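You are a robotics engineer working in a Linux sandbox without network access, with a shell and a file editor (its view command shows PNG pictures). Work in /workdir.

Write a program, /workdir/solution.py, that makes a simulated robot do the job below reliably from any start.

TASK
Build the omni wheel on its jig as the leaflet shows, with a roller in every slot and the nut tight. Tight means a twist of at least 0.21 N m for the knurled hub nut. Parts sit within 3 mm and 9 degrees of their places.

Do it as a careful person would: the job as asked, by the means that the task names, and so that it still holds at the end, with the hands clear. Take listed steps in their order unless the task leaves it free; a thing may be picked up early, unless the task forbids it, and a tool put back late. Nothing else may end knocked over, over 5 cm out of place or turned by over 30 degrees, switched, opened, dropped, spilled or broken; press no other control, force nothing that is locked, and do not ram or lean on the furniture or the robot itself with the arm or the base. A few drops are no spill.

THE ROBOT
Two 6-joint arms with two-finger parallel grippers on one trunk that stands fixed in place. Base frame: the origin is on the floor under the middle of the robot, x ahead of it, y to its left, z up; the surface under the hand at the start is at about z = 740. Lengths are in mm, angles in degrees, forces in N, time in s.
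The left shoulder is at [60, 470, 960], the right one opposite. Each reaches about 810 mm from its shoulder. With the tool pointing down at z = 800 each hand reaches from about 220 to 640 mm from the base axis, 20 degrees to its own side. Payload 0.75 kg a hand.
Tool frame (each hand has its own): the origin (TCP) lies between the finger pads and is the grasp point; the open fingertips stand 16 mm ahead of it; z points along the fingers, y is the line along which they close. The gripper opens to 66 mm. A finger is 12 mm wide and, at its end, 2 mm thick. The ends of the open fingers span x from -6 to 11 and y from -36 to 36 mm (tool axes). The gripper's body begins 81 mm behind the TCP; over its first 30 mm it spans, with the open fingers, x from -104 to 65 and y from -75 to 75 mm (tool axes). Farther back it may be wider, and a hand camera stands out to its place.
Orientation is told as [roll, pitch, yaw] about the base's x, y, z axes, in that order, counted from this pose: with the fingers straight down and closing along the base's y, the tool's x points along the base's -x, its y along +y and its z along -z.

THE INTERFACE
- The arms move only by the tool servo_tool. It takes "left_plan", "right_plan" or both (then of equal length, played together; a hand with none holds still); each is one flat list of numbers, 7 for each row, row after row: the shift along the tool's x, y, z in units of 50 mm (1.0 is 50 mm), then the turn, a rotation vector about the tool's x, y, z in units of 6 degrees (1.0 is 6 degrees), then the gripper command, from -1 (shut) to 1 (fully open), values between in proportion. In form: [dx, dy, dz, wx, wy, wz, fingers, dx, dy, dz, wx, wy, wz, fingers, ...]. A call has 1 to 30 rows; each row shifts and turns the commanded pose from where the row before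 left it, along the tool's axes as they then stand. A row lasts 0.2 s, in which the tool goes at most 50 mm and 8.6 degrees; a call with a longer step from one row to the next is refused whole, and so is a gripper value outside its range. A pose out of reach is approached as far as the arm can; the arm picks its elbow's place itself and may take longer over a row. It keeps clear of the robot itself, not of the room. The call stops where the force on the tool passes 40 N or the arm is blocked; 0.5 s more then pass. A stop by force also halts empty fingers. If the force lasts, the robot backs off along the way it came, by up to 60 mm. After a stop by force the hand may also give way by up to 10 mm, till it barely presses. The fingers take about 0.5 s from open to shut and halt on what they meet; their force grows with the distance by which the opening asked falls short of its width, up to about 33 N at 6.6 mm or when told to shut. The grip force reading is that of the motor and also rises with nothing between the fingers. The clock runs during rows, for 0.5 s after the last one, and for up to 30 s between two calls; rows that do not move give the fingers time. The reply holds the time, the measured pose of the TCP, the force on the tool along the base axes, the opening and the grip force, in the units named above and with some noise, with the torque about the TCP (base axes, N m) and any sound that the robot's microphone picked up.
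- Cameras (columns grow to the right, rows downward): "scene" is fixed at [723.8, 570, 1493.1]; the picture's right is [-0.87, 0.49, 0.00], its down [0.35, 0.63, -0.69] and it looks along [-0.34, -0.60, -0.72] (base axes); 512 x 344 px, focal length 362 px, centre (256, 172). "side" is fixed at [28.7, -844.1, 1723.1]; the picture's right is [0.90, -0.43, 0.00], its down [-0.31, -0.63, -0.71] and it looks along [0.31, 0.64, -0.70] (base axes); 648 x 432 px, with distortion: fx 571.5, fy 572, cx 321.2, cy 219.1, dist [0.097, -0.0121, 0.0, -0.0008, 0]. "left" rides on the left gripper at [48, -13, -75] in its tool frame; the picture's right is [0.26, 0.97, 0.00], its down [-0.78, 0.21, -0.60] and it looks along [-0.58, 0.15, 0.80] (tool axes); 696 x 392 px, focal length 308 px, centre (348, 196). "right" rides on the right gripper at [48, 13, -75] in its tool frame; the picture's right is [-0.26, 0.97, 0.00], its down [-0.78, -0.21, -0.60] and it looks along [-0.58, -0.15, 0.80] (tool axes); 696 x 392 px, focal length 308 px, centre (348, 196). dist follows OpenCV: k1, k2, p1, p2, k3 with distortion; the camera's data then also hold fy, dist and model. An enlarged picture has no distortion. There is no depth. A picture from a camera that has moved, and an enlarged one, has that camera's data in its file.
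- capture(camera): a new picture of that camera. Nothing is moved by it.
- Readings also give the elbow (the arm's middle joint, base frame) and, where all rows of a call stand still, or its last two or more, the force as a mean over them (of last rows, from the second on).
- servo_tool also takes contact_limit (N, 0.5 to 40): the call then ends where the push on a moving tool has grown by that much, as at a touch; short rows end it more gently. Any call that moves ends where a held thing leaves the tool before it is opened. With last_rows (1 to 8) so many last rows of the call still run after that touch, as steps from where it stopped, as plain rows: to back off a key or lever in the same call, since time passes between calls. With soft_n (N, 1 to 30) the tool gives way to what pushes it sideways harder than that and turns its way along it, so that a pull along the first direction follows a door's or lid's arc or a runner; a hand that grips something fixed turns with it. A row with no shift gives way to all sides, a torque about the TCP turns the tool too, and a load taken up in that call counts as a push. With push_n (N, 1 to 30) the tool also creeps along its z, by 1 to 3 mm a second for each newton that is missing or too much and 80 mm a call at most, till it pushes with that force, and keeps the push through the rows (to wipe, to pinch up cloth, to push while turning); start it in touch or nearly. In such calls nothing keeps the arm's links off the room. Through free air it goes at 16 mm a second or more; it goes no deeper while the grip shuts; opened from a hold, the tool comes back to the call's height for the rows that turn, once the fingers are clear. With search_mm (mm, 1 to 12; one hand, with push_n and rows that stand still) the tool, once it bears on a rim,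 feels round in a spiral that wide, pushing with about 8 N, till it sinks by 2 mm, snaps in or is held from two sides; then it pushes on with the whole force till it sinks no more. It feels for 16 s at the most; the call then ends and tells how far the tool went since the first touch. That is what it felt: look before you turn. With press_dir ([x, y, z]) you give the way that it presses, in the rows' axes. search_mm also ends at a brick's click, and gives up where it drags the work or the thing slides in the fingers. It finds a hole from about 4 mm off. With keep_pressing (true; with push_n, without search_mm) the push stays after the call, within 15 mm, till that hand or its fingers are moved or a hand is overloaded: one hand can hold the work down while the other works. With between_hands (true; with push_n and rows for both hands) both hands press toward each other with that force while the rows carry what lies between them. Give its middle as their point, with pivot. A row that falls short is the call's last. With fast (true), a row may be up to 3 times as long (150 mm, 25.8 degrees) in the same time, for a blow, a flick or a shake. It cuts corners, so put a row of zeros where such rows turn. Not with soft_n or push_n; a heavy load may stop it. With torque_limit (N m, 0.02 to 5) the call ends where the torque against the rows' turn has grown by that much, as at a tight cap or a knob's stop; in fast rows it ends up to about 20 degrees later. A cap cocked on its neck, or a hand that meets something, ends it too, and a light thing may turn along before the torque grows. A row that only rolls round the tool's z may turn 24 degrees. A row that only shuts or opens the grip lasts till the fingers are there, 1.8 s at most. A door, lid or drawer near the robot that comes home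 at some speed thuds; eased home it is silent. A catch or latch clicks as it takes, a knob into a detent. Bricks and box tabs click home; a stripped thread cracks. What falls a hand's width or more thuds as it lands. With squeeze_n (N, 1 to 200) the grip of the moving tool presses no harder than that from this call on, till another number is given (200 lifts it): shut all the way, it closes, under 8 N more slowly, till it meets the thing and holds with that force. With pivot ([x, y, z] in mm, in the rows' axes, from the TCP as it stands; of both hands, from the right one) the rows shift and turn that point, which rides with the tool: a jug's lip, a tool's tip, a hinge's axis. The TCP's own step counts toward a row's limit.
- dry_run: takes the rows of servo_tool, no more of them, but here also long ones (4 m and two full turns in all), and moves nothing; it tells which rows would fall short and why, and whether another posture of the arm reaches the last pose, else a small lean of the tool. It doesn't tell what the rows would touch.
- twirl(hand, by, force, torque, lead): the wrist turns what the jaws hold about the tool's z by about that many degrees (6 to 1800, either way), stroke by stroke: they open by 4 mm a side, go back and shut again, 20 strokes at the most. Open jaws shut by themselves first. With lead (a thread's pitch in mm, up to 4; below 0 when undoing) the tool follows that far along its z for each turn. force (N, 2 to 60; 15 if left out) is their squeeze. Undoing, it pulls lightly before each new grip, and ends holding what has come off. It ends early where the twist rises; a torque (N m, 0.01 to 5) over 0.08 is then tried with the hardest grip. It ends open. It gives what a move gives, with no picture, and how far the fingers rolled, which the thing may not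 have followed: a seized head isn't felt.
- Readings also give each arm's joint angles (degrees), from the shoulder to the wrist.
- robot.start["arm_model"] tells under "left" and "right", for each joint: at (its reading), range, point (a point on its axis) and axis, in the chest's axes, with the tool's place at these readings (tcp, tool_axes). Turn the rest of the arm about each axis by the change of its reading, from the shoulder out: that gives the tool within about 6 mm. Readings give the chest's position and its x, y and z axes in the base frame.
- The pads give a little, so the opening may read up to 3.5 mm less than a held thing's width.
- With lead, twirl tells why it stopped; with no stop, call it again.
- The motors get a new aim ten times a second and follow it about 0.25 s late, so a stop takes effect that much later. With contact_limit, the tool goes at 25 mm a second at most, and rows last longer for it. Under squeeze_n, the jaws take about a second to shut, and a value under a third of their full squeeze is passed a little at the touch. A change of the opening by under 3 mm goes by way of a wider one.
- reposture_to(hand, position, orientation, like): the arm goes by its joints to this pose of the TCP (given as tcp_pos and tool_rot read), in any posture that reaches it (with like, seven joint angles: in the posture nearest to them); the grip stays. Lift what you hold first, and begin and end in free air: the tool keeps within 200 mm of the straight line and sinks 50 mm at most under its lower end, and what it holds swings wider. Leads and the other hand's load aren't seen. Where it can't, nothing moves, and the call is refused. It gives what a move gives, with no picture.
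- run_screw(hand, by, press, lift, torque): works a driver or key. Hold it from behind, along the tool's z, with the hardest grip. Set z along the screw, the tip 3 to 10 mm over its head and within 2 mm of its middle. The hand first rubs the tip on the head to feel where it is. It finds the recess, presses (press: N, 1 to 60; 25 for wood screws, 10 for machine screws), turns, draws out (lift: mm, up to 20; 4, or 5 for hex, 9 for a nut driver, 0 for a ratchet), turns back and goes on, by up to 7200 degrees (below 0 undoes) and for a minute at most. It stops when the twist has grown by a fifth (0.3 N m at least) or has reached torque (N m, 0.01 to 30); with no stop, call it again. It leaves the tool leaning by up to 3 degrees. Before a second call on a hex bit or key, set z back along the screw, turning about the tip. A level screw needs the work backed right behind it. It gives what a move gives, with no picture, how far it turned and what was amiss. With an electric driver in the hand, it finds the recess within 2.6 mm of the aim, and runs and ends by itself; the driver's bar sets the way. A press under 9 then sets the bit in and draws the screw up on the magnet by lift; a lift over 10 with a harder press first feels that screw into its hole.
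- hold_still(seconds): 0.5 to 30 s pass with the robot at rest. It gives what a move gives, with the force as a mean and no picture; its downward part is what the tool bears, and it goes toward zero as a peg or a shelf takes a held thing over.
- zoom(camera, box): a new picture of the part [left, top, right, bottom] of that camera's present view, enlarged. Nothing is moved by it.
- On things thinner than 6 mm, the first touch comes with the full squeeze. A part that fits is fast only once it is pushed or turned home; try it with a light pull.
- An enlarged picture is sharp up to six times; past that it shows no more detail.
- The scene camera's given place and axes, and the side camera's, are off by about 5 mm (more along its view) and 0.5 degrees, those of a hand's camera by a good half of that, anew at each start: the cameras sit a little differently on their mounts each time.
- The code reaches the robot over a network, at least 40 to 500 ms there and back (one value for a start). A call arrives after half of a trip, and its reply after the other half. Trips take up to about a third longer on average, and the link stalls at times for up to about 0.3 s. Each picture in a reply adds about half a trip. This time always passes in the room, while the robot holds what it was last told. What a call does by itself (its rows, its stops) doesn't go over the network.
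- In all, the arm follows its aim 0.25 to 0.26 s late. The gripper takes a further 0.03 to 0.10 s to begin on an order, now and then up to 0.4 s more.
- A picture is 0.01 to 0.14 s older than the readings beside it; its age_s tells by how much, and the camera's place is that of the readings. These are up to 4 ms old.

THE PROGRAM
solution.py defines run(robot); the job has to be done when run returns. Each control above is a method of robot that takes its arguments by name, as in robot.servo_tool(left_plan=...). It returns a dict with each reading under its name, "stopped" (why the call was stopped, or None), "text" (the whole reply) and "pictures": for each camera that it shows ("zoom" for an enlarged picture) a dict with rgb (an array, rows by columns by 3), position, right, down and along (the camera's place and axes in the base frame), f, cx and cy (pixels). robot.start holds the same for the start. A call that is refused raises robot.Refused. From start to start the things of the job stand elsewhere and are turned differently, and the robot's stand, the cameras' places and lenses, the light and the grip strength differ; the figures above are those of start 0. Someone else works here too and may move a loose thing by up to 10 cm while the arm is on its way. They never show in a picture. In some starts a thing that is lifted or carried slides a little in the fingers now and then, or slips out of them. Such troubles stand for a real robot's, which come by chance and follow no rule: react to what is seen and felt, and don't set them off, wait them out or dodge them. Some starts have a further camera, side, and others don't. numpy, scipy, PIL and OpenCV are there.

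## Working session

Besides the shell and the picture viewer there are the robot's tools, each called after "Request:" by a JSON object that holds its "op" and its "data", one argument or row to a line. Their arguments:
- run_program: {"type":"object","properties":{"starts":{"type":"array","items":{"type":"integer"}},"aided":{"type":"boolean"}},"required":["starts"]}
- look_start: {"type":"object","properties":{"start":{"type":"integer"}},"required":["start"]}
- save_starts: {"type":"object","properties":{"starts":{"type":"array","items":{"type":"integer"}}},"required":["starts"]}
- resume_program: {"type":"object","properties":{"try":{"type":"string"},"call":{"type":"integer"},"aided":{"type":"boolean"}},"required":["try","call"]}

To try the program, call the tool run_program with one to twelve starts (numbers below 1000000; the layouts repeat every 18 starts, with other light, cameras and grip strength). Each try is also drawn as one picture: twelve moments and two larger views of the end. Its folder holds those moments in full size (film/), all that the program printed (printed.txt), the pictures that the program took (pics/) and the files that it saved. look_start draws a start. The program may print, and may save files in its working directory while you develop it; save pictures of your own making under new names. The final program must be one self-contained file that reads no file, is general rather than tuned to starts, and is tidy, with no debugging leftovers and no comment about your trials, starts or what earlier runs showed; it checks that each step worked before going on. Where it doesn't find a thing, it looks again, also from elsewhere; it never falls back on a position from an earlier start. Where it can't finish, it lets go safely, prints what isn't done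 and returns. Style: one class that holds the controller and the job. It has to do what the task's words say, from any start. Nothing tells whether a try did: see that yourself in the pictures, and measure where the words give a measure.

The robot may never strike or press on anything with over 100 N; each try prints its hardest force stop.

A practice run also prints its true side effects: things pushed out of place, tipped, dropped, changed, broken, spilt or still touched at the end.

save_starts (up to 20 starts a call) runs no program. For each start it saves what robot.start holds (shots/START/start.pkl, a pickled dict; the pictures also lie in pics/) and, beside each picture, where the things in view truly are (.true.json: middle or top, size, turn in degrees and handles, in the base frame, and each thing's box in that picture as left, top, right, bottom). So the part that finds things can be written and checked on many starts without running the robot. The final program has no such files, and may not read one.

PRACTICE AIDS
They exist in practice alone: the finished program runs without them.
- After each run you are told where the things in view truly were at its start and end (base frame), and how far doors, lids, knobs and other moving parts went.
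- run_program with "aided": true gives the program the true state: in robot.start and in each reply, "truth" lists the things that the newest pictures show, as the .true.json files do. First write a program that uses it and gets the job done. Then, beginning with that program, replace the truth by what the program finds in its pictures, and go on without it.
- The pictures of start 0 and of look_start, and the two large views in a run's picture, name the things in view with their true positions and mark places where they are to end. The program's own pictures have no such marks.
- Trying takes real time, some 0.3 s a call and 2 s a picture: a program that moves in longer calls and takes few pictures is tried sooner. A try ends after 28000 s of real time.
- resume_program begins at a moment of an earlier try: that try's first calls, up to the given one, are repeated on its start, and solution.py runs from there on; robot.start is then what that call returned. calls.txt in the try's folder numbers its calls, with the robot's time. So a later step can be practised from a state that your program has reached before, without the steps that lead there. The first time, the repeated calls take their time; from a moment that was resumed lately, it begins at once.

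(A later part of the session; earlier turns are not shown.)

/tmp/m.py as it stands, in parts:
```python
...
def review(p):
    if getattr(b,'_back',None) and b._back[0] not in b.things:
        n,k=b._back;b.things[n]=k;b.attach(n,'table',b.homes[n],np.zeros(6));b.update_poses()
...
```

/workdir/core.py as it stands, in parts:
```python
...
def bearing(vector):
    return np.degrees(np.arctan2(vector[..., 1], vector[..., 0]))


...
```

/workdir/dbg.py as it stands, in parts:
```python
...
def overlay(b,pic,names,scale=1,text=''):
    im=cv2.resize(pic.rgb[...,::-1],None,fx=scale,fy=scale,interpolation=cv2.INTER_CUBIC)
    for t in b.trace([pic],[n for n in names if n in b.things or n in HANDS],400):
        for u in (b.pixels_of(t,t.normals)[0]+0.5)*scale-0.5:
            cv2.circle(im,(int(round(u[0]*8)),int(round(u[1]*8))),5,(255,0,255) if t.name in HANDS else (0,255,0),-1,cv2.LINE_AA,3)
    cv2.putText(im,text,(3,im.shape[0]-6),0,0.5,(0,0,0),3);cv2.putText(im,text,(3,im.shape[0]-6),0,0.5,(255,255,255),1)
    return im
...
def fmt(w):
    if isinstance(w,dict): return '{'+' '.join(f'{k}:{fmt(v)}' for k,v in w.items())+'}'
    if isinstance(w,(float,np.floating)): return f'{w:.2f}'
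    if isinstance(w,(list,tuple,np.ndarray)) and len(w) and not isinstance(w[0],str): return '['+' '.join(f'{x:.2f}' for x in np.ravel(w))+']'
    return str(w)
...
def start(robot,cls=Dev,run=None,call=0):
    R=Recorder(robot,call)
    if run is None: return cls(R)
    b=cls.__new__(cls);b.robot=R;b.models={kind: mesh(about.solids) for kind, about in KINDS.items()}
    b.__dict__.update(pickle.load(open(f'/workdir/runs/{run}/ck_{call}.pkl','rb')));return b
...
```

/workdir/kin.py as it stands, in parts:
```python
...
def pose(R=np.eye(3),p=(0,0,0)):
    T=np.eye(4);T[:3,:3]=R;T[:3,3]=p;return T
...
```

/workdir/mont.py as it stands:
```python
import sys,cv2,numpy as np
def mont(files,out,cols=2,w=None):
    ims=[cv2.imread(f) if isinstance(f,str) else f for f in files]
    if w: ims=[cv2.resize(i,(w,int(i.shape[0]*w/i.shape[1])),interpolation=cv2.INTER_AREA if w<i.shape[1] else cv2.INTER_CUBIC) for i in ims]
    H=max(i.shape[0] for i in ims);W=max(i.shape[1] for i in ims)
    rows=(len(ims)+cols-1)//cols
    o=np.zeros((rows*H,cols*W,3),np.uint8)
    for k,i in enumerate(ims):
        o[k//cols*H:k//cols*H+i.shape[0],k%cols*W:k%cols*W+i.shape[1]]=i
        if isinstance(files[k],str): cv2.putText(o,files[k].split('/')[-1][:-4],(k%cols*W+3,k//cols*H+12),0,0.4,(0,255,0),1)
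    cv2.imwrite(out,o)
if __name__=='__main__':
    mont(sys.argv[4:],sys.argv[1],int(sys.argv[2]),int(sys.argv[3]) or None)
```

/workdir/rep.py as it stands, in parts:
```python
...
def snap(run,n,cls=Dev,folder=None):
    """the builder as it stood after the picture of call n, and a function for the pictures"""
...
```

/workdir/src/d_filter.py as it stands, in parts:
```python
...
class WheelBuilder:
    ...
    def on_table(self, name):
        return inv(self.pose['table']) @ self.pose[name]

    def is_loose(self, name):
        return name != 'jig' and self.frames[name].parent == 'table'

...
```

```bash
cd /workdir/runs && ls | tail -15; grep -n "SETBACK" 022_start*/log.txt; echo; grep -v "settle" 022_start50/log.txt | head -120
```

```text
021_start6
021_start7
021_start8
022_start15
022_start16
022_start34
022_start39
022_start41
022_start42
022_start43
022_start44
022_start47
022_start48
022_start5
022_start50
022_start39/log.txt:96:147 SETBACK the roller is no longer where it was
022_start39/log.txt:301:471 SETBACK the left arm was stopped: stopped in row 3 (left hand): the held thing left the tool; the commanded pose is now the measured one
022_start42/log.txt:55:73 SETBACK the fingers did not take the slotted plate cleanly
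022_start42/log.txt:449:650 SETBACK the spoked plate is no longer in its place
022_start44/log.txt:133:189 SETBACK the roller is no longer where it was
022_start47/log.txt:146:204 SETBACK the fingers did not take the roller cleanly
022_start47/log.txt:155:217 SETBACK the fingers did not take the roller cleanly
022_start47/log.txt:164:230 SETBACK the fingers did not take the roller cleanly
022_start47/log.txt:175:243 SETBACK the fingers did not take the roller cleanly
022_start47/log.txt:186:259 SETBACK the fingers did not take the roller cleanly
022_start47/log.txt:190:265 SETBACK the roller is no longer where it was
022_start47/log.txt:209:294 SETBACK the fingers did not take the roller cleanly
022_start47/log.txt:224:316 SETBACK the fingers did not take the roller cleanly
022_start48/log.txt:53:66 SETBACK the hub does not go in
022_start48/log.txt:78:106 SETBACK the slotted plate is no longer where it was
022_start48/log.txt:194:289 SETBACK the fingers did not take the roller cleanly
022_start48/log.txt:361:561 SETBACK the nut does not go in
022_start5/log.txt:289:477 SETBACK the spoked plate is no longer in its place
022_start50/log.txt:43:40 SETBACK the right hand cannot reach there
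022_start50/log.txt:68:87 SETBACK the hub does not go in
022_start50/log.txt:91:120 SETBACK the hub does not go in
022_start50/log.txt:114:152 SETBACK the hub does not go in
022_start50/log.txt:137:189 SETBACK the hub does not go in
022_start50/log.txt:160:222 SETBACK the hub does not go in
022_start50/log.txt:183:263 SETBACK the hub does not go in
022_start50/log.txt:206:293 SETBACK the hub does not go in

4 recognise jig [610.00 18.00] 0.39 0.74 0.23
4 recognise spoked plate [680.00 -106.00] 0.76 1.00 0.88
4 recognise hub [530.00 -182.00] 0.72 1.00 0.68
4 recognise nut [440.00 -66.00] 0.94 1.00 0.95
4 recognise roller 1 [366.00 -214.00] 0.66 1.00 0.61
4 recognise roller 2 [386.00 -258.00] 0.66 1.00 0.59
4 recognise roller 3 [418.00 -192.00] 0.73 1.00 0.56
4 recognise roller 4 [438.00 -236.00] 0.74 1.00 0.58
4 recognise roller 5 [456.00 -280.00] 0.73 1.00 0.56
4 recognise roller 6 [406.00 -302.00] 0.71 1.00 0.60
4 recognise roller 7 [758.00 -96.00] 0.50 1.00 0.19
6 recognise roller 7 [746.00 -116.00] 0.47 1.00 0.14
8 recognise jig [562.00 8.00] 0.93 0.69 0.31
8 recognise slotted plate [588.00 226.00] 0.36 0.85 0.76
8 recognise roller 7 [744.00 -106.00] 0.43 1.00 0.14
10 refine {jig:0.77}
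12 recognise collar [440.00 142.00] 0.93 1.00 0.77
12 recognise roller 7 [466.00 228.00] 0.67 1.00 0.77
12 recognise roller 8 [414.00 278.00] 0.73 1.00 0.86
12 recognise roller 9 [410.00 230.00] 0.62 1.00 0.85
12 recognise roller 10 [414.00 328.00] 0.76 1.00 0.85
12 recognise roller 11 [470.00 276.00] 0.53 0.85 0.81
12 recognise roller 12 [750.00 -124.00] 0.53 1.00 0.07
14 recognise roller 7 [456.00 224.00] 0.74 1.00 0.80
14 recognise roller 12 [460.00 320.00] 0.78 1.00 0.78
18 refine {jig:0.27}
18 checkpoint hub
18 plan right hub 6.32 4.00 0.00 30.00 [20.52 43.24 86.24 41.98 38.22 -90.59]
20 locate hub 0.75 0.82 0.63 [531.52 -199.60 -0.00]
22 locate hub 0.71 1.00 0.48 [531.05 -199.69 -0.00]
24 grasp [-0.01 -0.81 -0.37 -0.35 0.14 -0.17]
25 shut 15.40 14.50
29 refine {jig:0.41 hub:0.35}
29 in hand 0.41 [2.26 -0.16 -3.28 1.57 3.04 -0.26] 0.36
32 refine {jig:0.45 hub:0.39}
32 in hand 0.43 [0.60 -0.41 -1.74 0.20 2.39 -0.41] 0.34
37 gate 8.30 6.75 [-2.56 0.74 -3.67 0.05 -0.43 0.06] [3.30 5.80 9.60]
40 refine {jig:0.46 hub:0.36}
40 in hand 0.33 [3.85 -0.68 -6.28 1.71 6.03 -1.73] 0.34
40 SETBACK the right hand cannot reach there
45 refine {jig:0.00 hub:0.33}
45 in hand 0.37 [2.36 0.26 1.58 -2.14 -12.92 1.55] 1.71
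49 refine {jig:0.00 hub:0.51}
49 in hand 0.51 [3.12 -1.43 -1.58 -2.00 -3.06 -0.18] 1.71
58 gate 5 8.75 [-6.63 -2.07 -5.97 0.65 -1.37 -0.22] [0.80 1.00 12.30]
61 refine {jig:0.27 hub:0.54}
61 in hand 0.54 [5.19 -1.85 -0.63 -3.00 -5.30 0.15] 1.68
63 gate 5 7.70 [-7.28 -3.17 -3.85 0.12 -1.06 -0.23] [-9.70 -3.10 13.60]
66 refine {jig:0.33 hub:0.53}
66 in hand 0.56 [5.77 -2.34 -0.40 -3.64 -6.83 -0.27] 1.67
71 gate 5 7.04 [-6.50 -3.63 -3.45 0.16 -0.70 -0.06] [-8.40 -4.60 13.00]
74 refine {jig:0.43 hub:0.57}
74 in hand 0.57 [6.22 -2.34 -0.47 -3.73 -7.72 -0.32] 1.67
78 gate 5 6.96 [-7.22 -4.10 -2.52 -0.12 -0.16 0.18] [-9.40 -2.70 11.90]
81 refine {jig:0.58 hub:0.54}
81 in hand 0.54 [6.32 -2.40 -0.10 -3.98 -8.89 -0.40] 1.67
84 gate 5 6.15 [-5.80 -3.47 -2.74 0.08 -0.60 -0.06] [-8.40 -4.40 11.50]
87 refine {jig:0.58 hub:0.58}
87 in hand 0.58 [6.72 -2.36 -0.17 -3.93 -9.93 -0.41] 1.65
87 SETBACK the hub does not go in
92 refine {jig:0.57 hub:0.53}
92 in hand 0.53 [0.12 0.03 0.07 0.23 -0.15 -0.12] 1.65
94 gate 5 6.42 [-6.33 -1.73 -2.61 -0.22 -0.25 -0.13] [-7.00 -1.70 8.70]
97 refine {jig:0.64 hub:0.57}
97 in hand 0.57 [-0.29 0.22 0.54 0.36 -1.09 0.08] 1.64
100 gate 5 5.86 [-5.36 -3.01 -2.72 0.64 -0.25 0.14] [-7.20 -1.90 8.50]
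103 refine {jig:0.62 hub:0.54}
103 in hand 0.54 [-0.12 0.27 0.60 0.44 -1.80 0.19] 1.65
105 gate 5 5.76 [-6.02 -2.48 -1.79 -0.35 0.19 0.21] [-8.60 -2.70 8.60]
108 refine {jig:0.68 hub:0.54}
108 in hand 0.54 [-0.15 0.25 0.62 0.51 -1.99 0.18] 1.64
111 gate 5 5.65 [-5.04 -2.81 -2.75 0.42 -0.24 -0.17] [-7.50 -1.90 7.70]
114 refine {jig:0.66 hub:0.59}
114 in hand 0.59 [-1.56 0.38 0.07 0.61 -2.05 -0.35] 1.62
117 gate 5 6.40 [-6.80 -2.68 -1.92 0.43 -0.27 -0.30] [-4.60 -2.30 6.10]
120 refine {jig:0.66 hub:0.60}
120 in hand 0.60 [-2.04 0.51 0.43 0.61 -2.32 -0.46] 1.62
120 SETBACK the hub does not go in
125 refine {jig:0.63 hub:0.57}
125 in hand 0.57 [-0.52 0.09 0.36 0.02 0.21 -0.11] 1.63
127 gate 5 5.76 [-5.39 -2.37 -2.53 0.52 0.03 -0.03] [-7.30 -1.70 8.40]
130 refine {jig:0.67 hub:0.60}
130 in hand 0.60 [-0.77 0.20 0.56 0.14 0.20 -0.03] 1.62
132 gate 5 5.68 [-5.46 -2.96 -2.30 0.04 0.20 -0.03] [-7.40 -1.70 6.30]
135 refine {jig:0.65 hub:0.57}
135 in hand 0.57 [-1.31 0.30 1.05 0.17 0.33 -0.19] 1.62
138 gate 5 4.84 [-3.72 -1.52 -3.02 0.10 -0.27 0.46] [-2.10 -0.60 8.30]
141 refine {jig:0.67 hub:0.61}
141 in hand 0.61 [-1.20 0.28 1.42 0.13 0.02 -0.31] 1.62
143 gate 5 4.55 [-4.19 -2.24 -2.02 0.11 -0.17 0.44] [-7.20 -1.50 7.00]
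146 refine {jig:0.65 hub:0.63}
146 in hand 0.63 [-1.61 0.37 1.70 0.22 0.14 -0.31] 1.62
149 gate 5 4.47 [-4.28 -2.51 -1.82 -0.03 -0.10 -0.09] [-7.10 -2.90 6.50]
152 refine {jig:0.58 hub:0.61}
152 in hand 0.61 [-1.78 0.36 1.71 0.18 0.11 -0.49] 1.61
152 SETBACK the hub does not go in
157 refine {jig:0.60 hub:0.61}
157 in hand 0.61 [-0.04 0.05 0.01 0.06 0.04 -0.03] 1.61
159 gate 5 4.47 [-4.25 -2.11 -1.86 0.21 -0.57 -0.19] [-7.40 -2.30 7.10]
162 refine {jig:0.65 hub:0.63}
162 in hand 0.63 [-0.07 0.01 0.09 0.07 0.04 -0.08] 1.61
165 gate 5 4.52 [-4.79 -1.60 -1.35 0.04 -0.29 0.10] [-6.60 -3.70 7.50]
168 refine {jig:0.49 hub:0.64}
168 in hand 0.64 [-0.28 0.12 0.13 0.19 0.03 -0.08] 1.60
173 gate 5 4.44 [-3.51 -0.49 -2.70 -0.44 0.33 0.58] [-4.60 -1.10 7.10]
176 refine {jig:0.64 hub:0.61}
176 in hand 0.61 [-0.47 0.24 0.01 0.28 0.14 0.03] 1.60
181 gate 5 4.74 [-4.93 -1.97 -1.55 0.33 -0.05 0.10] [-7.70 -2.00 7.90]
184 refine {jig:0.66 hub:0.67}
184 in hand 0.67 [-0.00 0.20 0.25 0.33 -0.31 0.11] 1.60
186 gate 5 4.23 [-3.29 -1.32 -2.61 0.04 -0.10 0.21] [-7.60 -3.40 7.30]
189 refine {jig:0.64 hub:0.61}
189 in hand 0.61 [-0.36 0.21 0.04 0.34 0.10 -0.00] 1.60
189 SETBACK the hub does not go in
194 refine {jig:0.53 hub:0.63}
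194 in hand 0.63 [0.45 -0.07 0.06 0.03 -0.25 -0.08] 1.60
196 gate 5 4.66 [-4.77 -1.81 -1.58 -0.22 0.20 0.22] [-7.30 -3.30 6.90]
199 refine {jig:0.64 hub:0.64}
199 in hand 0.64 [-0.04 0.02 0.08 0.06 -0.00 -0.11] 1.60
203 gate 5 4.63 [-4.66 -2.21 -1.66 -0.55 -0.06 0.05] [-6.40 -2.50 6.80]
```

```bash
cd /workdir/runs && grep -E "plan|grasp|shut|SETBACK|locate" 022_start47/log.txt | head -150
```

```text
18 plan right hub 6.32 4.00 0.00 30.00 [38.71 51.81 70.20 45.88 39.53 -76.16]
20 locate hub 0.77 0.85 0.63 [477.19 -14.42 0.00]
22 locate hub 0.76 1.00 0.52 [476.95 -14.61 0.01]
23 grasp [0.28 0.40 -0.76 0.00 -0.07 -0.19]
24 shut 15.50 14.70
56 plan left slotted plate 6.03 4.00 0.00 43.20 [-29.67 55.01 67.74 20.78 25.29 -32.46]
58 locate slotted plate 0.79 0.72 0.95 [642.44 169.37 0.00]
60 locate slotted plate 0.80 0.76 0.96 [642.56 169.52 0.01]
66 grasp [-3.89 -0.31 -1.44 -0.46 -0.74 -0.20]
67 shut 29.00 13.10
83 plan right roller 5 4.32 3.38 6.00 34.00 [40.53 39.99 97.85 -23.38 69.99 -30.00]
85 locate roller 5 0.77 1.00 0.88 [387.05 -305.62 15.06]
87 locate roller 5 0.81 1.00 0.86 [386.83 -305.62 14.94]
91 grasp [0.57 -0.31 -1.39 0.33 -0.61 0.22]
92 shut 18.70 13.30
105 plan right roller 3 5.01 3.42 0.00 34.00 [13.53 29.37 124.37 77.66 38.83 -137.91]
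108 locate roller 3 0.62 0.97 0.72 [391.24 -257.60 15.82]
110 locate roller 3 0.64 1.00 0.69 [390.72 -257.41 15.55]
114 grasp [-0.36 0.48 -0.21 0.36 0.76 0.23]
115 shut 18.70 13.70
133 plan right roller 6 5.73 3.94 0.00 34.00 [7.57 30.94 114.43 56.42 39.42 -119.88]
135 locate roller 6 0.69 1.00 0.79 [440.99 -311.51 15.52]
137 locate roller 6 0.68 1.00 0.80 [440.74 -311.44 15.41]
140 grasp [0.55 0.19 -0.13 0.28 0.49 0.21]
141 shut 18.70 13.50
152 plan right roller 2 5.68 4.00 0.00 34.00 [45.24 43.57 84.84 -13.17 70.11 -32.11]
154 locate roller 2 0.79 1.00 0.91 [391.98 -210.39 14.91]
156 locate roller 2 0.85 1.00 0.91 [391.88 -210.42 14.95]
162 grasp [-0.14 -0.11 1.04 -0.02 0.15 0.16]
163 shut 18.50 13.10
187 plan left roller 11 4.18 2.75 0.00 34.00 [-42.60 25.31 137.86 105.16 33.26 -153.08]
190 locate roller 11 0.71 1.00 0.88 [391.73 307.54 14.58]
190 plan left roller 11 4.55 3.42 0.00 34.00 [-4.02 32.42 119.27 -57.70 51.63 141.34]
193 locate roller 11 0.69 1.00 0.75 [388.72 300.79 14.56]
193 plan left roller 11 4.58 3.42 0.00 34.00 [-5.48 31.88 119.95 -58.26 50.36 140.61]
195 locate roller 11 0.69 1.00 0.84 [388.82 300.73 14.55]
197 locate roller 11 0.64 1.00 0.71 [388.53 300.64 14.57]
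203 grasp [0.08 -0.18 -0.07 -0.04 0.25 0.16]
204 shut 20.60 13.40
204 SETBACK the fingers did not take the roller cleanly
208 plan left roller 11 4.55 3.42 0.00 34.00 [-5.51 31.85 120.01 -58.30 50.31 140.65]
210 locate roller 11 0.70 1.00 0.78 [393.06 299.18 14.59]
212 locate roller 11 0.65 1.00 0.71 [392.86 299.05 14.37]
216 grasp [-0.10 0.27 0.24 0.10 0.14 0.02]
217 shut 21.00 12.80
217 SETBACK the fingers did not take the roller cleanly
221 plan left roller 11 4.42 3.42 0.00 34.00 [-5.73 32.60 118.28 -56.93 51.24 139.88]
223 locate roller 11 0.70 1.00 0.80 [396.78 298.58 14.50]
225 locate roller 11 0.66 1.00 0.70 [396.94 298.45 14.46]
229 grasp [-0.05 0.69 -0.20 -0.29 0.16 -0.07]
230 shut 20.80 12.50
230 SETBACK the fingers did not take the roller cleanly
234 plan left roller 11 4.45 3.42 0.00 34.00 [-5.78 33.24 116.69 -55.61 52.24 139.24]
236 locate roller 11 0.70 1.00 0.78 [402.37 296.22 14.69]
236 plan left roller 11 4.44 3.42 0.00 34.00 [-6.07 33.95 114.86 -54.49 53.11 138.27]
238 locate roller 11 0.69 1.00 0.79 [402.33 296.37 14.57]
240 locate roller 11 0.66 1.00 0.69 [402.23 296.25 14.56]
242 grasp [-0.53 -0.50 -0.30 0.18 0.23 0.05]
243 shut 21.20 13.20
243 SETBACK the fingers did not take the roller cleanly
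247 plan left roller 11 4.52 3.42 0.00 34.00 [-6.06 33.92 114.98 -54.63 53.01 138.32]
249 locate roller 11 0.71 1.00 0.79 [407.62 295.54 14.63]
249 plan left roller 11 4.55 3.42 0.00 34.00 [-6.12 34.83 112.82 -53.03 54.40 137.67]
251 locate roller 11 0.70 1.00 0.78 [407.34 295.56 14.58]
253 locate roller 11 0.68 1.00 0.71 [407.25 295.52 14.51]
258 grasp [0.48 0.09 -0.31 0.46 0.02 -0.21]
259 shut 20.70 13.40
259 SETBACK the fingers did not take the roller cleanly
263 plan left roller 9 4.50 3.42 0.00 34.00 [-12.80 31.23 121.80 -66.42 45.87 139.09]
265 locate roller 9 0.29 0.66 0.13 [382.27 269.56 15.24]
265 SETBACK the roller is no longer where it was
282 plan left roller 11 4.47 2.75 0.00 34.00 [-6.18 34.89 112.82 -53.02 54.28 137.73]
284 locate roller 11 0.70 1.00 0.76 [413.84 292.96 14.70]
284 plan left roller 11 4.60 3.42 0.00 34.00 [-6.46 35.87 110.40 -51.61 55.69 136.78]
286 locate roller 11 0.69 1.00 0.75 [413.58 293.15 14.58]
288 locate roller 11 0.64 1.00 0.68 [413.52 293.06 14.42]
293 grasp [-0.23 0.03 -0.16 0.08 -0.03 -0.12]
294 shut 20.80 12.90
294 SETBACK the fingers did not take the roller cleanly
298 plan left roller 11 4.61 3.42 0.00 34.00 [-6.45 35.89 110.48 -51.70 55.61 136.89]
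300 locate roller 11 0.69 1.00 0.77 [420.05 291.21 14.61]
300 plan left roller 11 4.63 3.42 0.00 34.00 [-42.77 41.97 97.17 37.99 69.09 -140.17]
303 locate roller 11 0.68 1.00 0.68 [417.66 302.27 14.25]
303 plan left roller 11 4.55 3.42 0.00 34.00 [-4.84 36.89 108.79 -50.23 57.89 137.87]
306 locate roller 11 0.68 1.00 0.77 [419.57 291.09 14.71]
306 plan left roller 11 4.55 3.42 0.00 34.00 [-6.67 36.82 108.24 -50.47 56.91 136.09]
308 locate roller 11 0.71 1.00 0.74 [419.78 291.10 14.50]
310 locate roller 11 0.65 1.00 0.67 [419.58 291.16 14.38]
315 grasp [-0.26 -0.19 -0.23 0.18 -0.15 0.08]
316 shut 20.90 14.00
316 SETBACK the fingers did not take the roller cleanly
```

```bash
cd /workdir/runs/022_start50 && ls o | head -30; ls pics | head -30; ls film; python3 ../../mont.py /workdir/v/a.png 3 560 o/0010* o/0018* o/0022* o/0029_in* o/0032_inhand_left*
```

```text
0010_refine_right.jpg
0018_refine_left.jpg
0020_locate_right.jpg
0022_locate_right.jpg
0029_inhand_left.jpg
0029_inhand_right.jpg
0029_refine_left.jpg
0029_refine_right.jpg
0032_inhand_left.jpg
0032_inhand_right.jpg
0032_refine_left.jpg
0032_refine_right.jpg
0040_inhand_left.jpg
0040_inhand_right.jpg
0040_refine_left.jpg
0040_refine_right.jpg
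0045_inhand_left.jpg
0045_inhand_right.jpg
0045_refine_left.jpg
0045_refine_right.jpg
0049_refine_left.jpg
0049_refine_right.jpg
0061_refine_left.jpg
0061_refine_right.jpg
0066_refine_left.jpg
0066_refine_right.jpg
0074_refine_left.jpg
0074_refine_right.jpg
0081_refine_left.jpg
0081_refine_right.jpg
000_left.json
000_left.png
000_right.json
000_right.png
000_scene.json
000_scene.png
000_side.json
000_side.png
005_zoom.json
005_zoom.png
008_zoom.json
008_zoom.png
010_zoom.json
010_zoom.png
014_zoom.json
014_zoom.png
016_zoom.json
016_zoom.png
019_zoom.json
019_zoom.png
021_zoom.json
021_zoom.png
024_zoom.json
024_zoom.png
026_zoom.json
026_zoom.png
028_zoom.json
028_zoom.png
036_zoom.json
036_zoom.png
00_0s.png
01_22s.png
02_53s.png
03_82s.png
04_99s.png
05_123s.png
06_145s.png
07_171s.png
08_202s.png
09_249s.png
10_293s.png
11_332s.png
```

View /workdir/v/a.png

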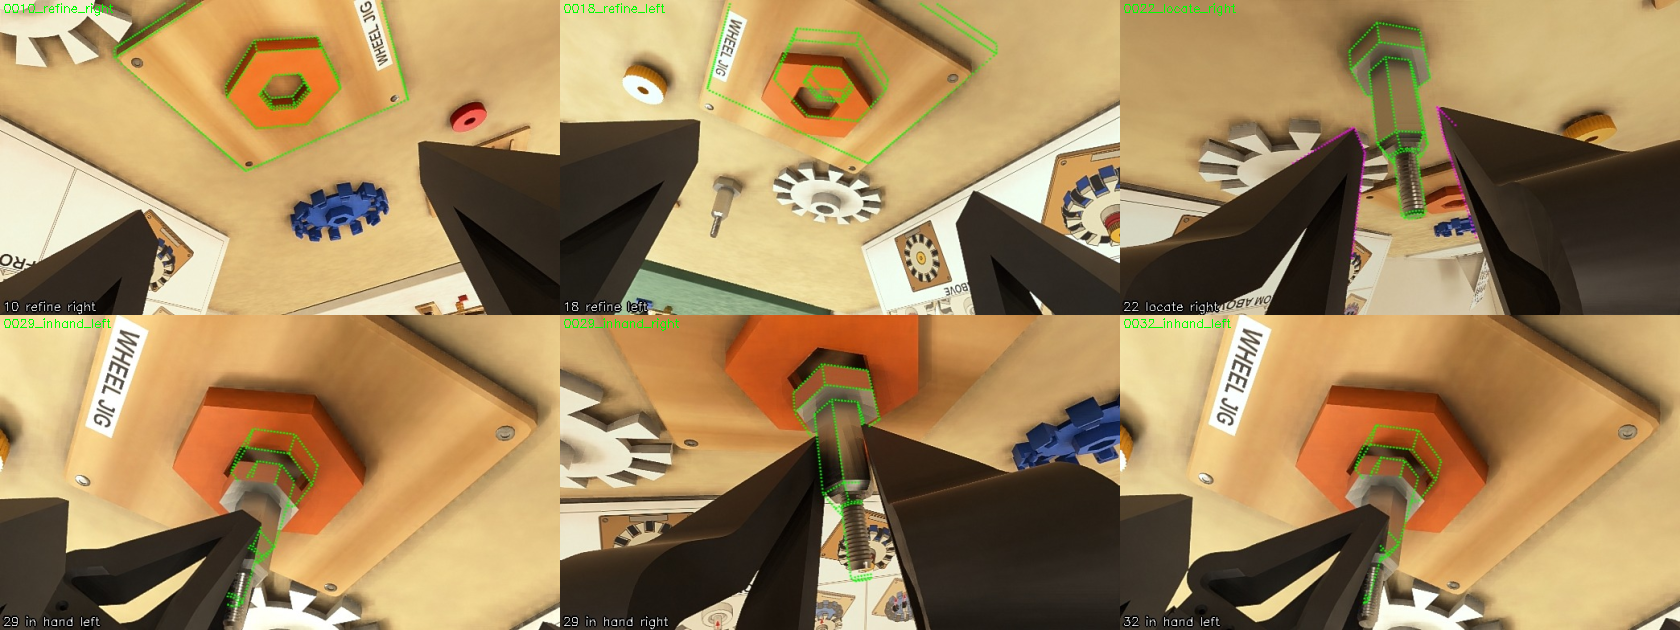

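```bash
cd /workdir && cat > /tmp/a.py <<'E'
import sys;sys.path.insert(0,'/workdir')
from rep import *
run=sys.argv[1]
b,pic=snap(run,int(sys.argv[2]))
for n in map(int,sys.argv[2:]):
    b,pic=snap(run,n);p=pic(n)
    cv2.imwrite(f'/workdir/v/s{n}a.jpg',overlay(b,p,list(b.things)+[p.camera],1,f'{n} before'))
    sh=b.review(p);print(n,p.camera,fmt(sh))
    for f in (p.camera+' arm',p.camera,p.camera+' camera','table'):
        at=b.frames[f].at;print('  ',f,b.state[at],np.sqrt(np.diag(b.cov)[at]))
    cv2.imwrite(f'/workdir/v/s{n}b.jpg',overlay(b,p,list(b.things)+[p.camera],1,f'{n} after'))
E
python3 /tmp/a.py 022_start50 12 14 16 && python3 mont.py v/a.png 2 760 v/s12a.jpg v/s12b.jpg v/s14a.jpg v/s14b.jpg v/s16a.jpg v/s16b.jpg
```

```text
12 left {left:0.79 jig:0.83 slotted plate:0.29 roller 1:0.78 roller 3:0.00}
   left arm [-0.22 -0.62  0.06 -1.47  0.13 -0.07] [0.76 0.86 1.1  0.58 1.05 1.31]
   left [ 0.03  0.01 -0.    0.01 -0.   -0.  ] [0.7  0.7  0.7  0.22 0.22 0.22]
   left camera [ 0.1   1.86  5.49 -0.16 -0.04 -0.17] [0.53 0.48 0.6  0.29 0.3  0.28]
   table [-0.   -0.   -0.06  0.06  0.02  0.  ] [0.02 0.02 2.83 0.17 0.18 0.02]
14 left {left:0.86 slotted plate:0.25 nut:0.33 collar:0.31 roller 7:0.24 roller 8:0.36 roller 9:0.33 roller 10:0.31 roller 11:0.33}
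   left arm [-1.24 -0.98  0.04 -1.47  1.08 -1.92] [0.43 0.69 1.04 0.38 0.82 0.7 ]
   left [-0.07 -0.02  0.05 -0.03 -0.05 -0.03] [0.69 0.69 0.69 0.21 0.21 0.21]
   left camera [-0.07  1.65  5.54 -0.3   0.05 -0.24] [0.44 0.39 0.42 0.25 0.26 0.23]
   table [-0.   -0.   -0.12  0.04  0.04  0.  ] [0.02 0.02 2.75 0.17 0.18 0.02]
16 left {left:0.83 jig:0.47 spoked plate:0.60 slotted plate:0.25 hub:0.66}
   left arm [-0.43  0.46 -2.12 -1.93  2.39 -0.47] [0.27 0.46 0.78 0.31 0.67 0.45]
   left [-0.    0.12  0.29 -0.24 -0.05  0.01] [0.67 0.69 0.68 0.2  0.2  0.2 ]
   left camera [-0.16  1.31  5.54 -0.53  0.1  -0.28] [0.4  0.34 0.34 0.21 0.23 0.2 ]
   table [-0.   -0.   -0.16 -0.02  0.06 -0.  ] [0.02 0.02 2.61 0.16 0.18 0.02]
```

View /workdir/v/a.png

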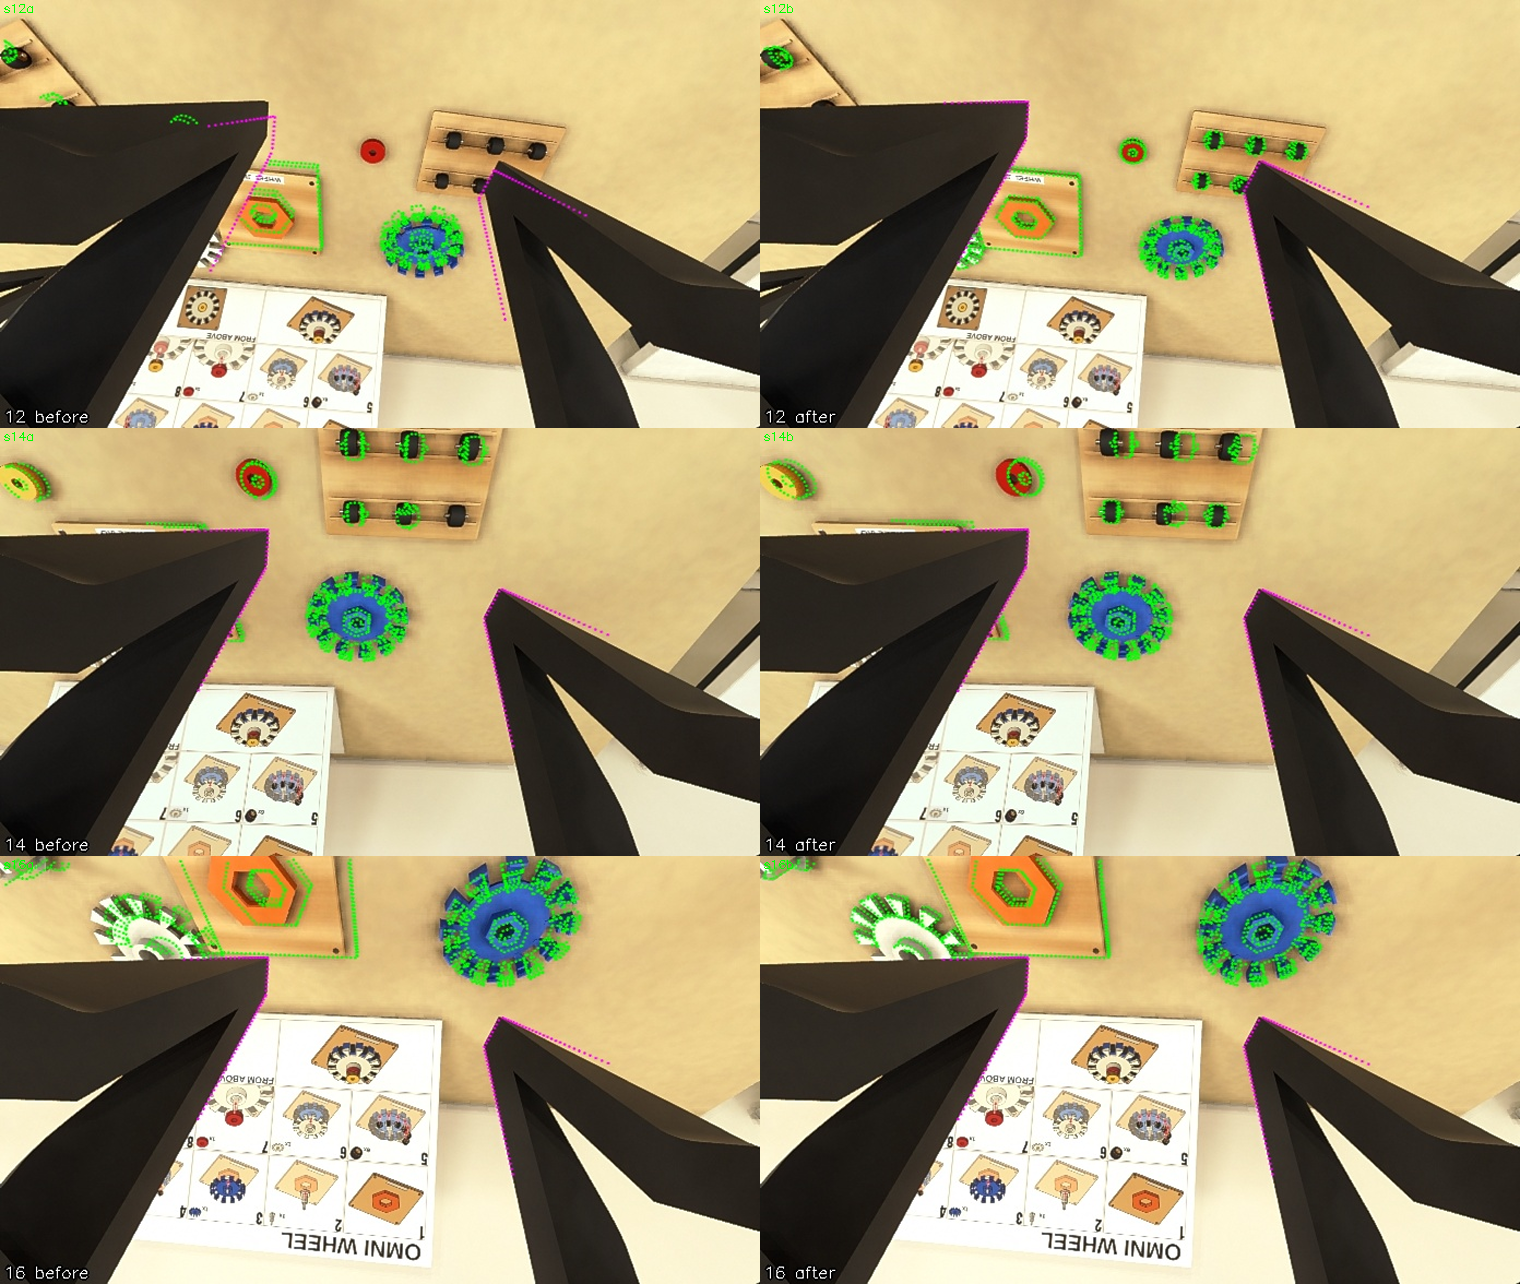

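```bash
cd /workdir && cat > /tmp/a.py <<'E'
import sys;sys.path.insert(0,'/workdir')
from rep import *
run=sys.argv[1]
for n in map(int,sys.argv[2:]):
    b,pic=snap(run,n)
    print(n,[(k,fmt(b.pose[k][:3,3]),round(bearing(b.pose[k][:2,0]),1)) for k in ('slotted plate','jig','spoked plate','collar') if k in b.things])
print(b.robot.start['truth'][:3])
for t in b.robot.start['truth']: print(t['name'],t.get('middle'),t.get('turn'))
E
python3 /tmp/a.py 022_start50 10 12 14 16 18; grep -h -E "^(10|18) refine" runs/02[012]*/log.txt | awk '{print $1,$3}' | sort | tr '\n' ' '; ls runs | wc -l; ls shots
```

```text
10 [('slotted plate', '[587.64 230.95 738.82]', np.float64(-1.4)), ('jig', '[550.43 6.78 738.67]', np.float64(90.7)), ('spoked plate', '[626.89 -132.32 738.62]', np.float64(2.6))]
12 [('slotted plate', '[587.36 230.80 740.09]', np.float64(-1.4)), ('jig', '[550.28 6.68 739.91]', np.float64(90.4)), ('spoked plate', '[626.96 -132.42 739.76]', np.float64(2.6))]
14 [('slotted plate', '[599.13 222.26 740.01]', np.float64(-2.5)), ('jig', '[558.48 -1.35 739.81]', np.float64(89.4)), ('spoked plate', '[632.80 -141.67 739.64]', np.float64(1.7)), ('collar', '[440.91 140.75 740.00]', np.float64(0.0))]
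16 [('slotted plate', '[590.14 228.99 739.96]', np.float64(-1.8)), ('jig', '[552.27 4.57 739.85]', np.float64(90.2)), ('spoked plate', '[628.48 -134.75 739.70]', np.float64(2.4)), ('collar', '[432.77 144.44 740.03]', np.float64(0.0))]
18 [('slotted plate', '[595.97 226.24 739.71]', np.float64(-2.3)), ('jig', '[555.66 1.34 739.82]', np.float64(89.7)), ('spoked plate', '[630.59 -139.14 739.78]', np.float64(1.9)), ('collar', '[437.86 142.68 739.91]', np.float64(-0.0))]
[{'name': 'hexagon hub', 'centre': [542.0, -199.0, 773.0], 'size': [32.0, 28.0, 67.0], 'yaw': -100.0, 'tilt': 0, 'foot_top_z': [740.0, 807.0]}, {'name': 'slotted plate', 'centre': [600.0, 229.0, 748.0], 'size': [118.0, 118.0, 16.0], 'yaw': -70.0, 'tilt': 0, 'foot_top_z': [740.0, 756.0]}, {'name': 'spoked plate', 'centre': [640.0, -140.0, 750.0], 'size': [118.0, 118.0, 20.0], 'yaw': -88.0, 'tilt': 0, 'foot_top_z': [740.0, 760.0]}]
hexagon hub None None
slotted plate None None
spoked plate None None
clamp collar None None
rubber roller None None
rubber roller None None
rubber roller None None
rubber roller None None
rubber roller None None
rubber roller None None
rubber roller None None
rubber roller None None
rubber roller None None
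rubber roller None None
rubber roller None None
rubber roller None None
10 {jig:0.71} 10 {jig:0.72} 10 {jig:0.73} 10 {jig:0.73} 10 {jig:0.74} 10 {jig:0.74} 10 {jig:0.75} 10 {jig:0.75} 10 {jig:0.76} 10 {jig:0.76} 10 {jig:0.76} 10 {jig:0.76} 10 {jig:0.76} 10 {jig:0.76} 10 {jig:0.76} 10 {jig:0.77} 10 {jig:0.77} 10 {jig:0.77} 10 {jig:0.77} 10 {jig:0.77} 10 {jig:0.77} 10 {jig:0.78} 10 {jig:0.78} 10 {jig:0.78} 10 {jig:0.78} 10 {jig:0.79} 18 {jig:0.27} 18 {jig:0.65} 18 {jig:0.66} 18 {jig:0.69} 18 {jig:0.70} 18 {jig:0.72} 18 {jig:0.72} 18 {jig:0.72} 18 {jig:0.72} 18 {jig:0.73} 18 {jig:0.74} 18 {jig:0.74} 18 {jig:0.74} 18 {jig:0.74} 18 {jig:0.74} 18 {jig:0.74} 18 {jig:0.75} 18 {jig:0.75} 18 {jig:0.75} 18 {jig:0.76} 18 {jig:0.77} 18 {jig:0.78} 18 {jig:0.78} 18 {jig:0.79} 18 {jig:0.81} 18 {jig:0.83} 59
0
1
10
11
12
13
14
15
16
17
2
3
4
5
6
7
8
9
```

```bash
cd /workdir && sed -n 135,160p runs/022_start47/log.txt; cat > /tmp/a.py <<'E'
import sys;sys.path.insert(0,'/workdir')
from rep import *
run=sys.argv[1]
for n in map(int,sys.argv[2:]):
    b,pic=snap(run,n)
    print(n,[(k,fmt(b.on_table(k)[:3,3]),round(bearing(b.pose[k][:2,0]),1)) for k in ROLLERS if k in b.things and b.is_loose(k)], b.pose['table'][:3,3])
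for t in b.robot.start['truth']: print(t['name'],t.get('centre'),t.get('yaw'),t.get('foot_top_z'))
E
python3 /tmp/a.py 022_start47 197; cd runs/022_start47; python3 ../../mont.py /workdir/v/a.png 3 600 o/0190_loc* o/0193_loc* o/0197_loc* o/0210_loc* o/0212_loc* o/0240_loc*
```

```text
187 plan left roller 11 4.18 2.75 0.00 34.00 [-42.60 25.31 137.86 105.16 33.26 -153.08]
190 locate roller 11 0.71 1.00 0.88 [391.73 307.54 14.58]
190 plan left roller 11 4.55 3.42 0.00 34.00 [-4.02 32.42 119.27 -57.70 51.63 141.34]
193 locate roller 11 0.69 1.00 0.75 [388.72 300.79 14.56]
193 plan left roller 11 4.58 3.42 0.00 34.00 [-5.48 31.88 119.95 -58.26 50.36 140.61]
195 locate roller 11 0.69 1.00 0.84 [388.82 300.73 14.55]
197 locate roller 11 0.64 1.00 0.71 [388.53 300.64 14.57]
200 settle 3 0.37
203 settle 2 0.22
203 grasp [0.08 -0.18 -0.07 -0.04 0.25 0.16]
204 shut 20.60 13.40
204 SETBACK the fingers did not take the roller cleanly
208 checkpoint roller at 30 degrees
208 plan left roller 11 4.55 3.42 0.00 34.00 [-5.51 31.85 120.01 -58.30 50.31 140.65]
210 locate roller 11 0.70 1.00 0.78 [393.06 299.18 14.59]
212 locate roller 11 0.65 1.00 0.71 [392.86 299.05 14.37]
213 settle 1 0.95
216 settle 2 0.32
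216 grasp [-0.10 0.27 0.24 0.10 0.14 0.02]
217 shut 21.00 12.80
217 SETBACK the fingers did not take the roller cleanly
221 checkpoint roller at 30 degrees
221 plan left roller 11 4.42 3.42 0.00 34.00 [-5.73 32.60 118.28 -56.93 51.24 139.88]
223 locate roller 11 0.70 1.00 0.80 [396.78 298.58 14.50]
225 locate roller 11 0.66 1.00 0.70 [396.94 298.45 14.46]
226 settle 1 0.69
197 [('roller 1', '[452.22 -216.16 15.05]', np.float64(84.5)), ('roller 4', '[447.88 -264.09 15.20]', np.float64(86.3)), ('roller 7', '[370.82 209.22 14.91]', np.float64(86.7)), ('roller 8', '[435.23 246.80 13.96]', np.float64(79.6)), ('roller 9', '[379.24 256.01 14.85]', np.float64(82.7)), ('roller 10', '[427.09 200.66 13.42]', np.float64(-5.6)), ('roller 11', '[388.82 300.73 14.55]', np.float64(79.8)), ('roller 12', '[443.56 293.87 13.87]', np.float64(31.9))] [  0.     0.   738.25]
hexagon hub [471.0, -8.0, 773.0] -94.0 [740.0, 807.0]
slotted plate [630.0, 174.0, 748.0] -75.0 [740.0, 756.0]
spoked plate [593.0, -164.0, 750.0] -72.0 [740.0, 760.0]
clamp collar [416.0, 133.0, 744.0] -60.0 [740.0, 749.0]
rubber roller [379.0, 310.0, 756.0] -100.0 [745.0, 766.0]
rubber roller [371.0, 262.0, 756.0] -100.0 [745.0, 766.0]
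rubber roller [363.0, 215.0, 756.0] -100.0 [745.0, 766.0]
rubber roller [434.0, 300.0, 756.0] -100.0 [745.0, 766.0]
rubber roller [426.0, 253.0, 756.0] -100.0 [745.0, 766.0]
rubber roller [418.0, 206.0, 756.0] -100.0 [745.0, 766.0]
rubber roller [392.0, -204.0, 756.0] -94.0 [745.0, 766.0]
rubber roller [389.0, -252.0, 756.0] -94.0 [745.0, 766.0]
rubber roller [385.0, -300.0, 756.0] -94.0 [745.0, 766.0]
rubber roller [448.0, -208.0, 756.0] -94.0 [745.0, 766.0]
rubber roller [444.0, -256.0, 756.0] -94.0 [745.0, 766.0]
rubber roller [441.0, -304.0, 756.0] -94.0 [745.0, 766.0]
```

View /workdir/v/a.png

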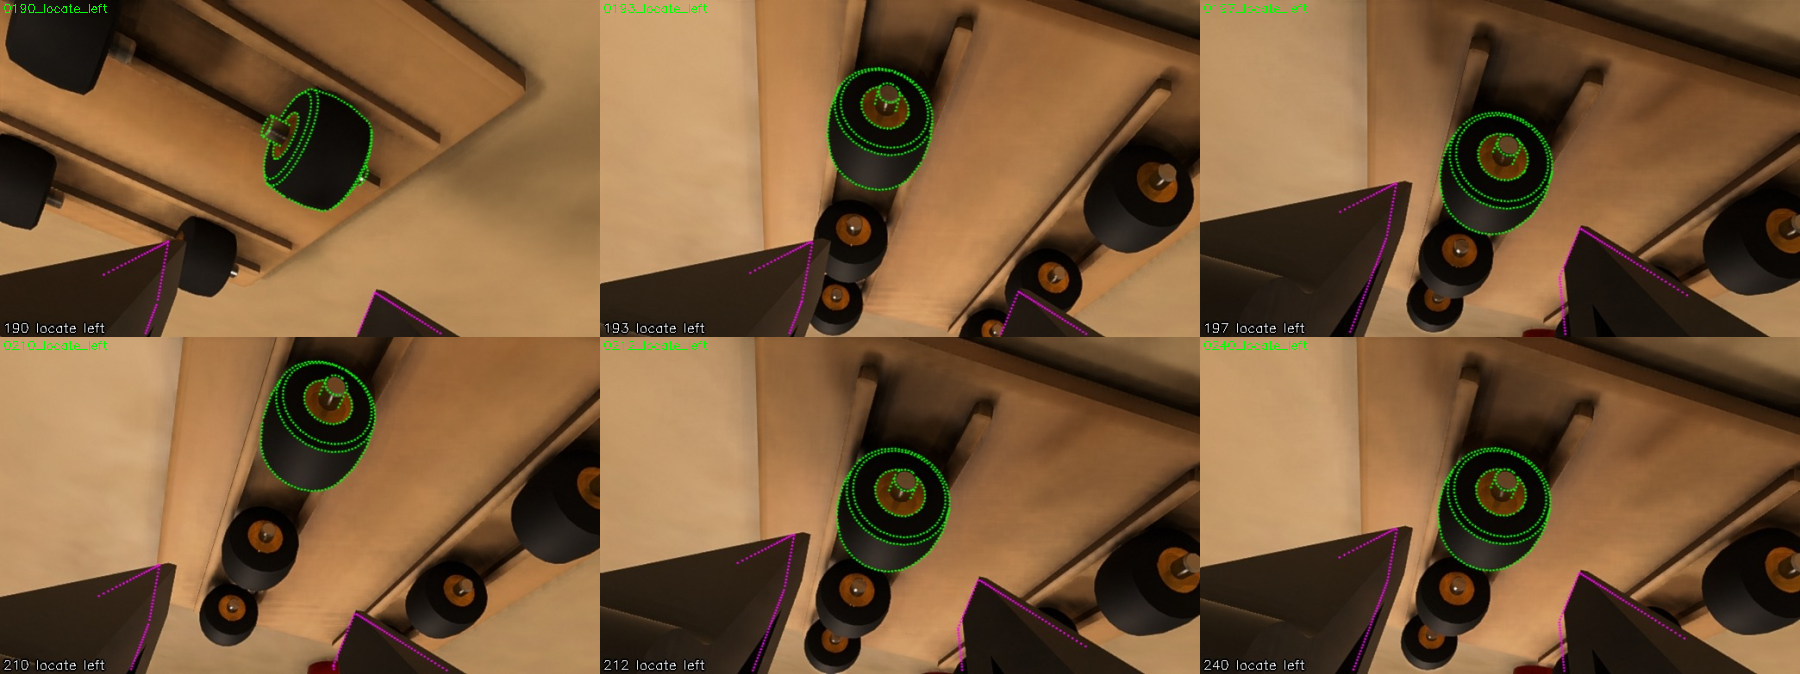

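```bash
cd /workdir && cat > /tmp/a.py <<'E'
import sys;sys.path.insert(0,'/workdir')
from rep import *
run=sys.argv[1]
for n in map(int,sys.argv[2:]):
    b,pic=snap(run,n);p=pic(n)
    cv2.imwrite(f'/workdir/v/s{n}a.jpg',overlay(b,p,list(b.things)+[p.camera],1,f'{n} before'))
    sh=b.review(p);print(n,p.camera,fmt(sh))
    for f in (p.camera+' arm',p.camera,p.camera+' camera','table'):
        at=b.frames[f].at;print('  ',f,b.state[at],np.sqrt(np.diag(b.cov)[at]))
    cv2.imwrite(f'/workdir/v/s{n}b.jpg',overlay(b,p,list(b.things)+[p.camera],1,f'{n} after'))
E
python3 /tmp/a.py 022_start47 12 14 16 && python3 mont.py v/a.png 2 760 v/s12a.jpg v/s12b.jpg v/s14a.jpg v/s14b.jpg v/s16a.jpg v/s16b.jpg
```

```text
12 left {left:0.76 jig:0.69 roller 2:0.72}
   left arm [-0.44 -0.65 -1.18 -0.28  0.4   0.57] [0.79 0.89 1.13 0.61 1.11 1.37]
   left [-0.02 -0.04 -0.05 -0.01  0.01  0.  ] [0.7  0.7  0.7  0.22 0.22 0.22]
   left camera [ 1.17 -2.1   0.23 -0.02 -0.1  -0.01] [0.57 0.49 0.65 0.3  0.31 0.28]
   table [ 0.    0.   -0.46  0.02  0.05  0.  ] [0.02 0.02 2.95 0.18 0.19 0.02]
14 left {left:0.77 slotted plate:0.56 nut:0.95 collar:0.95 roller 8:0.69 roller 10:0.54 roller 12:0.33}
   left arm [-0.41 -0.08 -1.42  0.36  0.02  1.03] [0.43 0.69 1.05 0.38 0.81 0.74]
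   left [ 0.06 -0.05  0.03 -0.01  0.09  0.01] [0.7  0.69 0.69 0.21 0.21 0.21]
   left camera [ 1.46 -1.99  0.23  0.05 -0.26 -0.05] [0.49 0.41 0.46 0.26 0.27 0.24]
   table [ 0.   -0.   -0.42  0.04 -0.02  0.  ] [0.02 0.02 2.86 0.17 0.18 0.02]
16 left {left:0.78 jig:0.89 spoked plate:0.71 slotted plate:0.60}
   left arm [-0.93  0.03 -1.15  0.67 -0.31  0.11] [0.27 0.5  0.82 0.3  0.67 0.47]
   left [ 0.2  -0.14 -0.06  0.06  0.17  0.02] [0.68 0.69 0.69 0.2  0.2  0.2 ]
   left camera [ 1.67 -1.9   0.18  0.11 -0.38 -0.07] [0.45 0.35 0.37 0.22 0.25 0.21]
   table [ 0.   -0.   -1.47  0.01 -0.06 -0.  ] [0.02 0.02 2.71 0.16 0.18 0.02]
```

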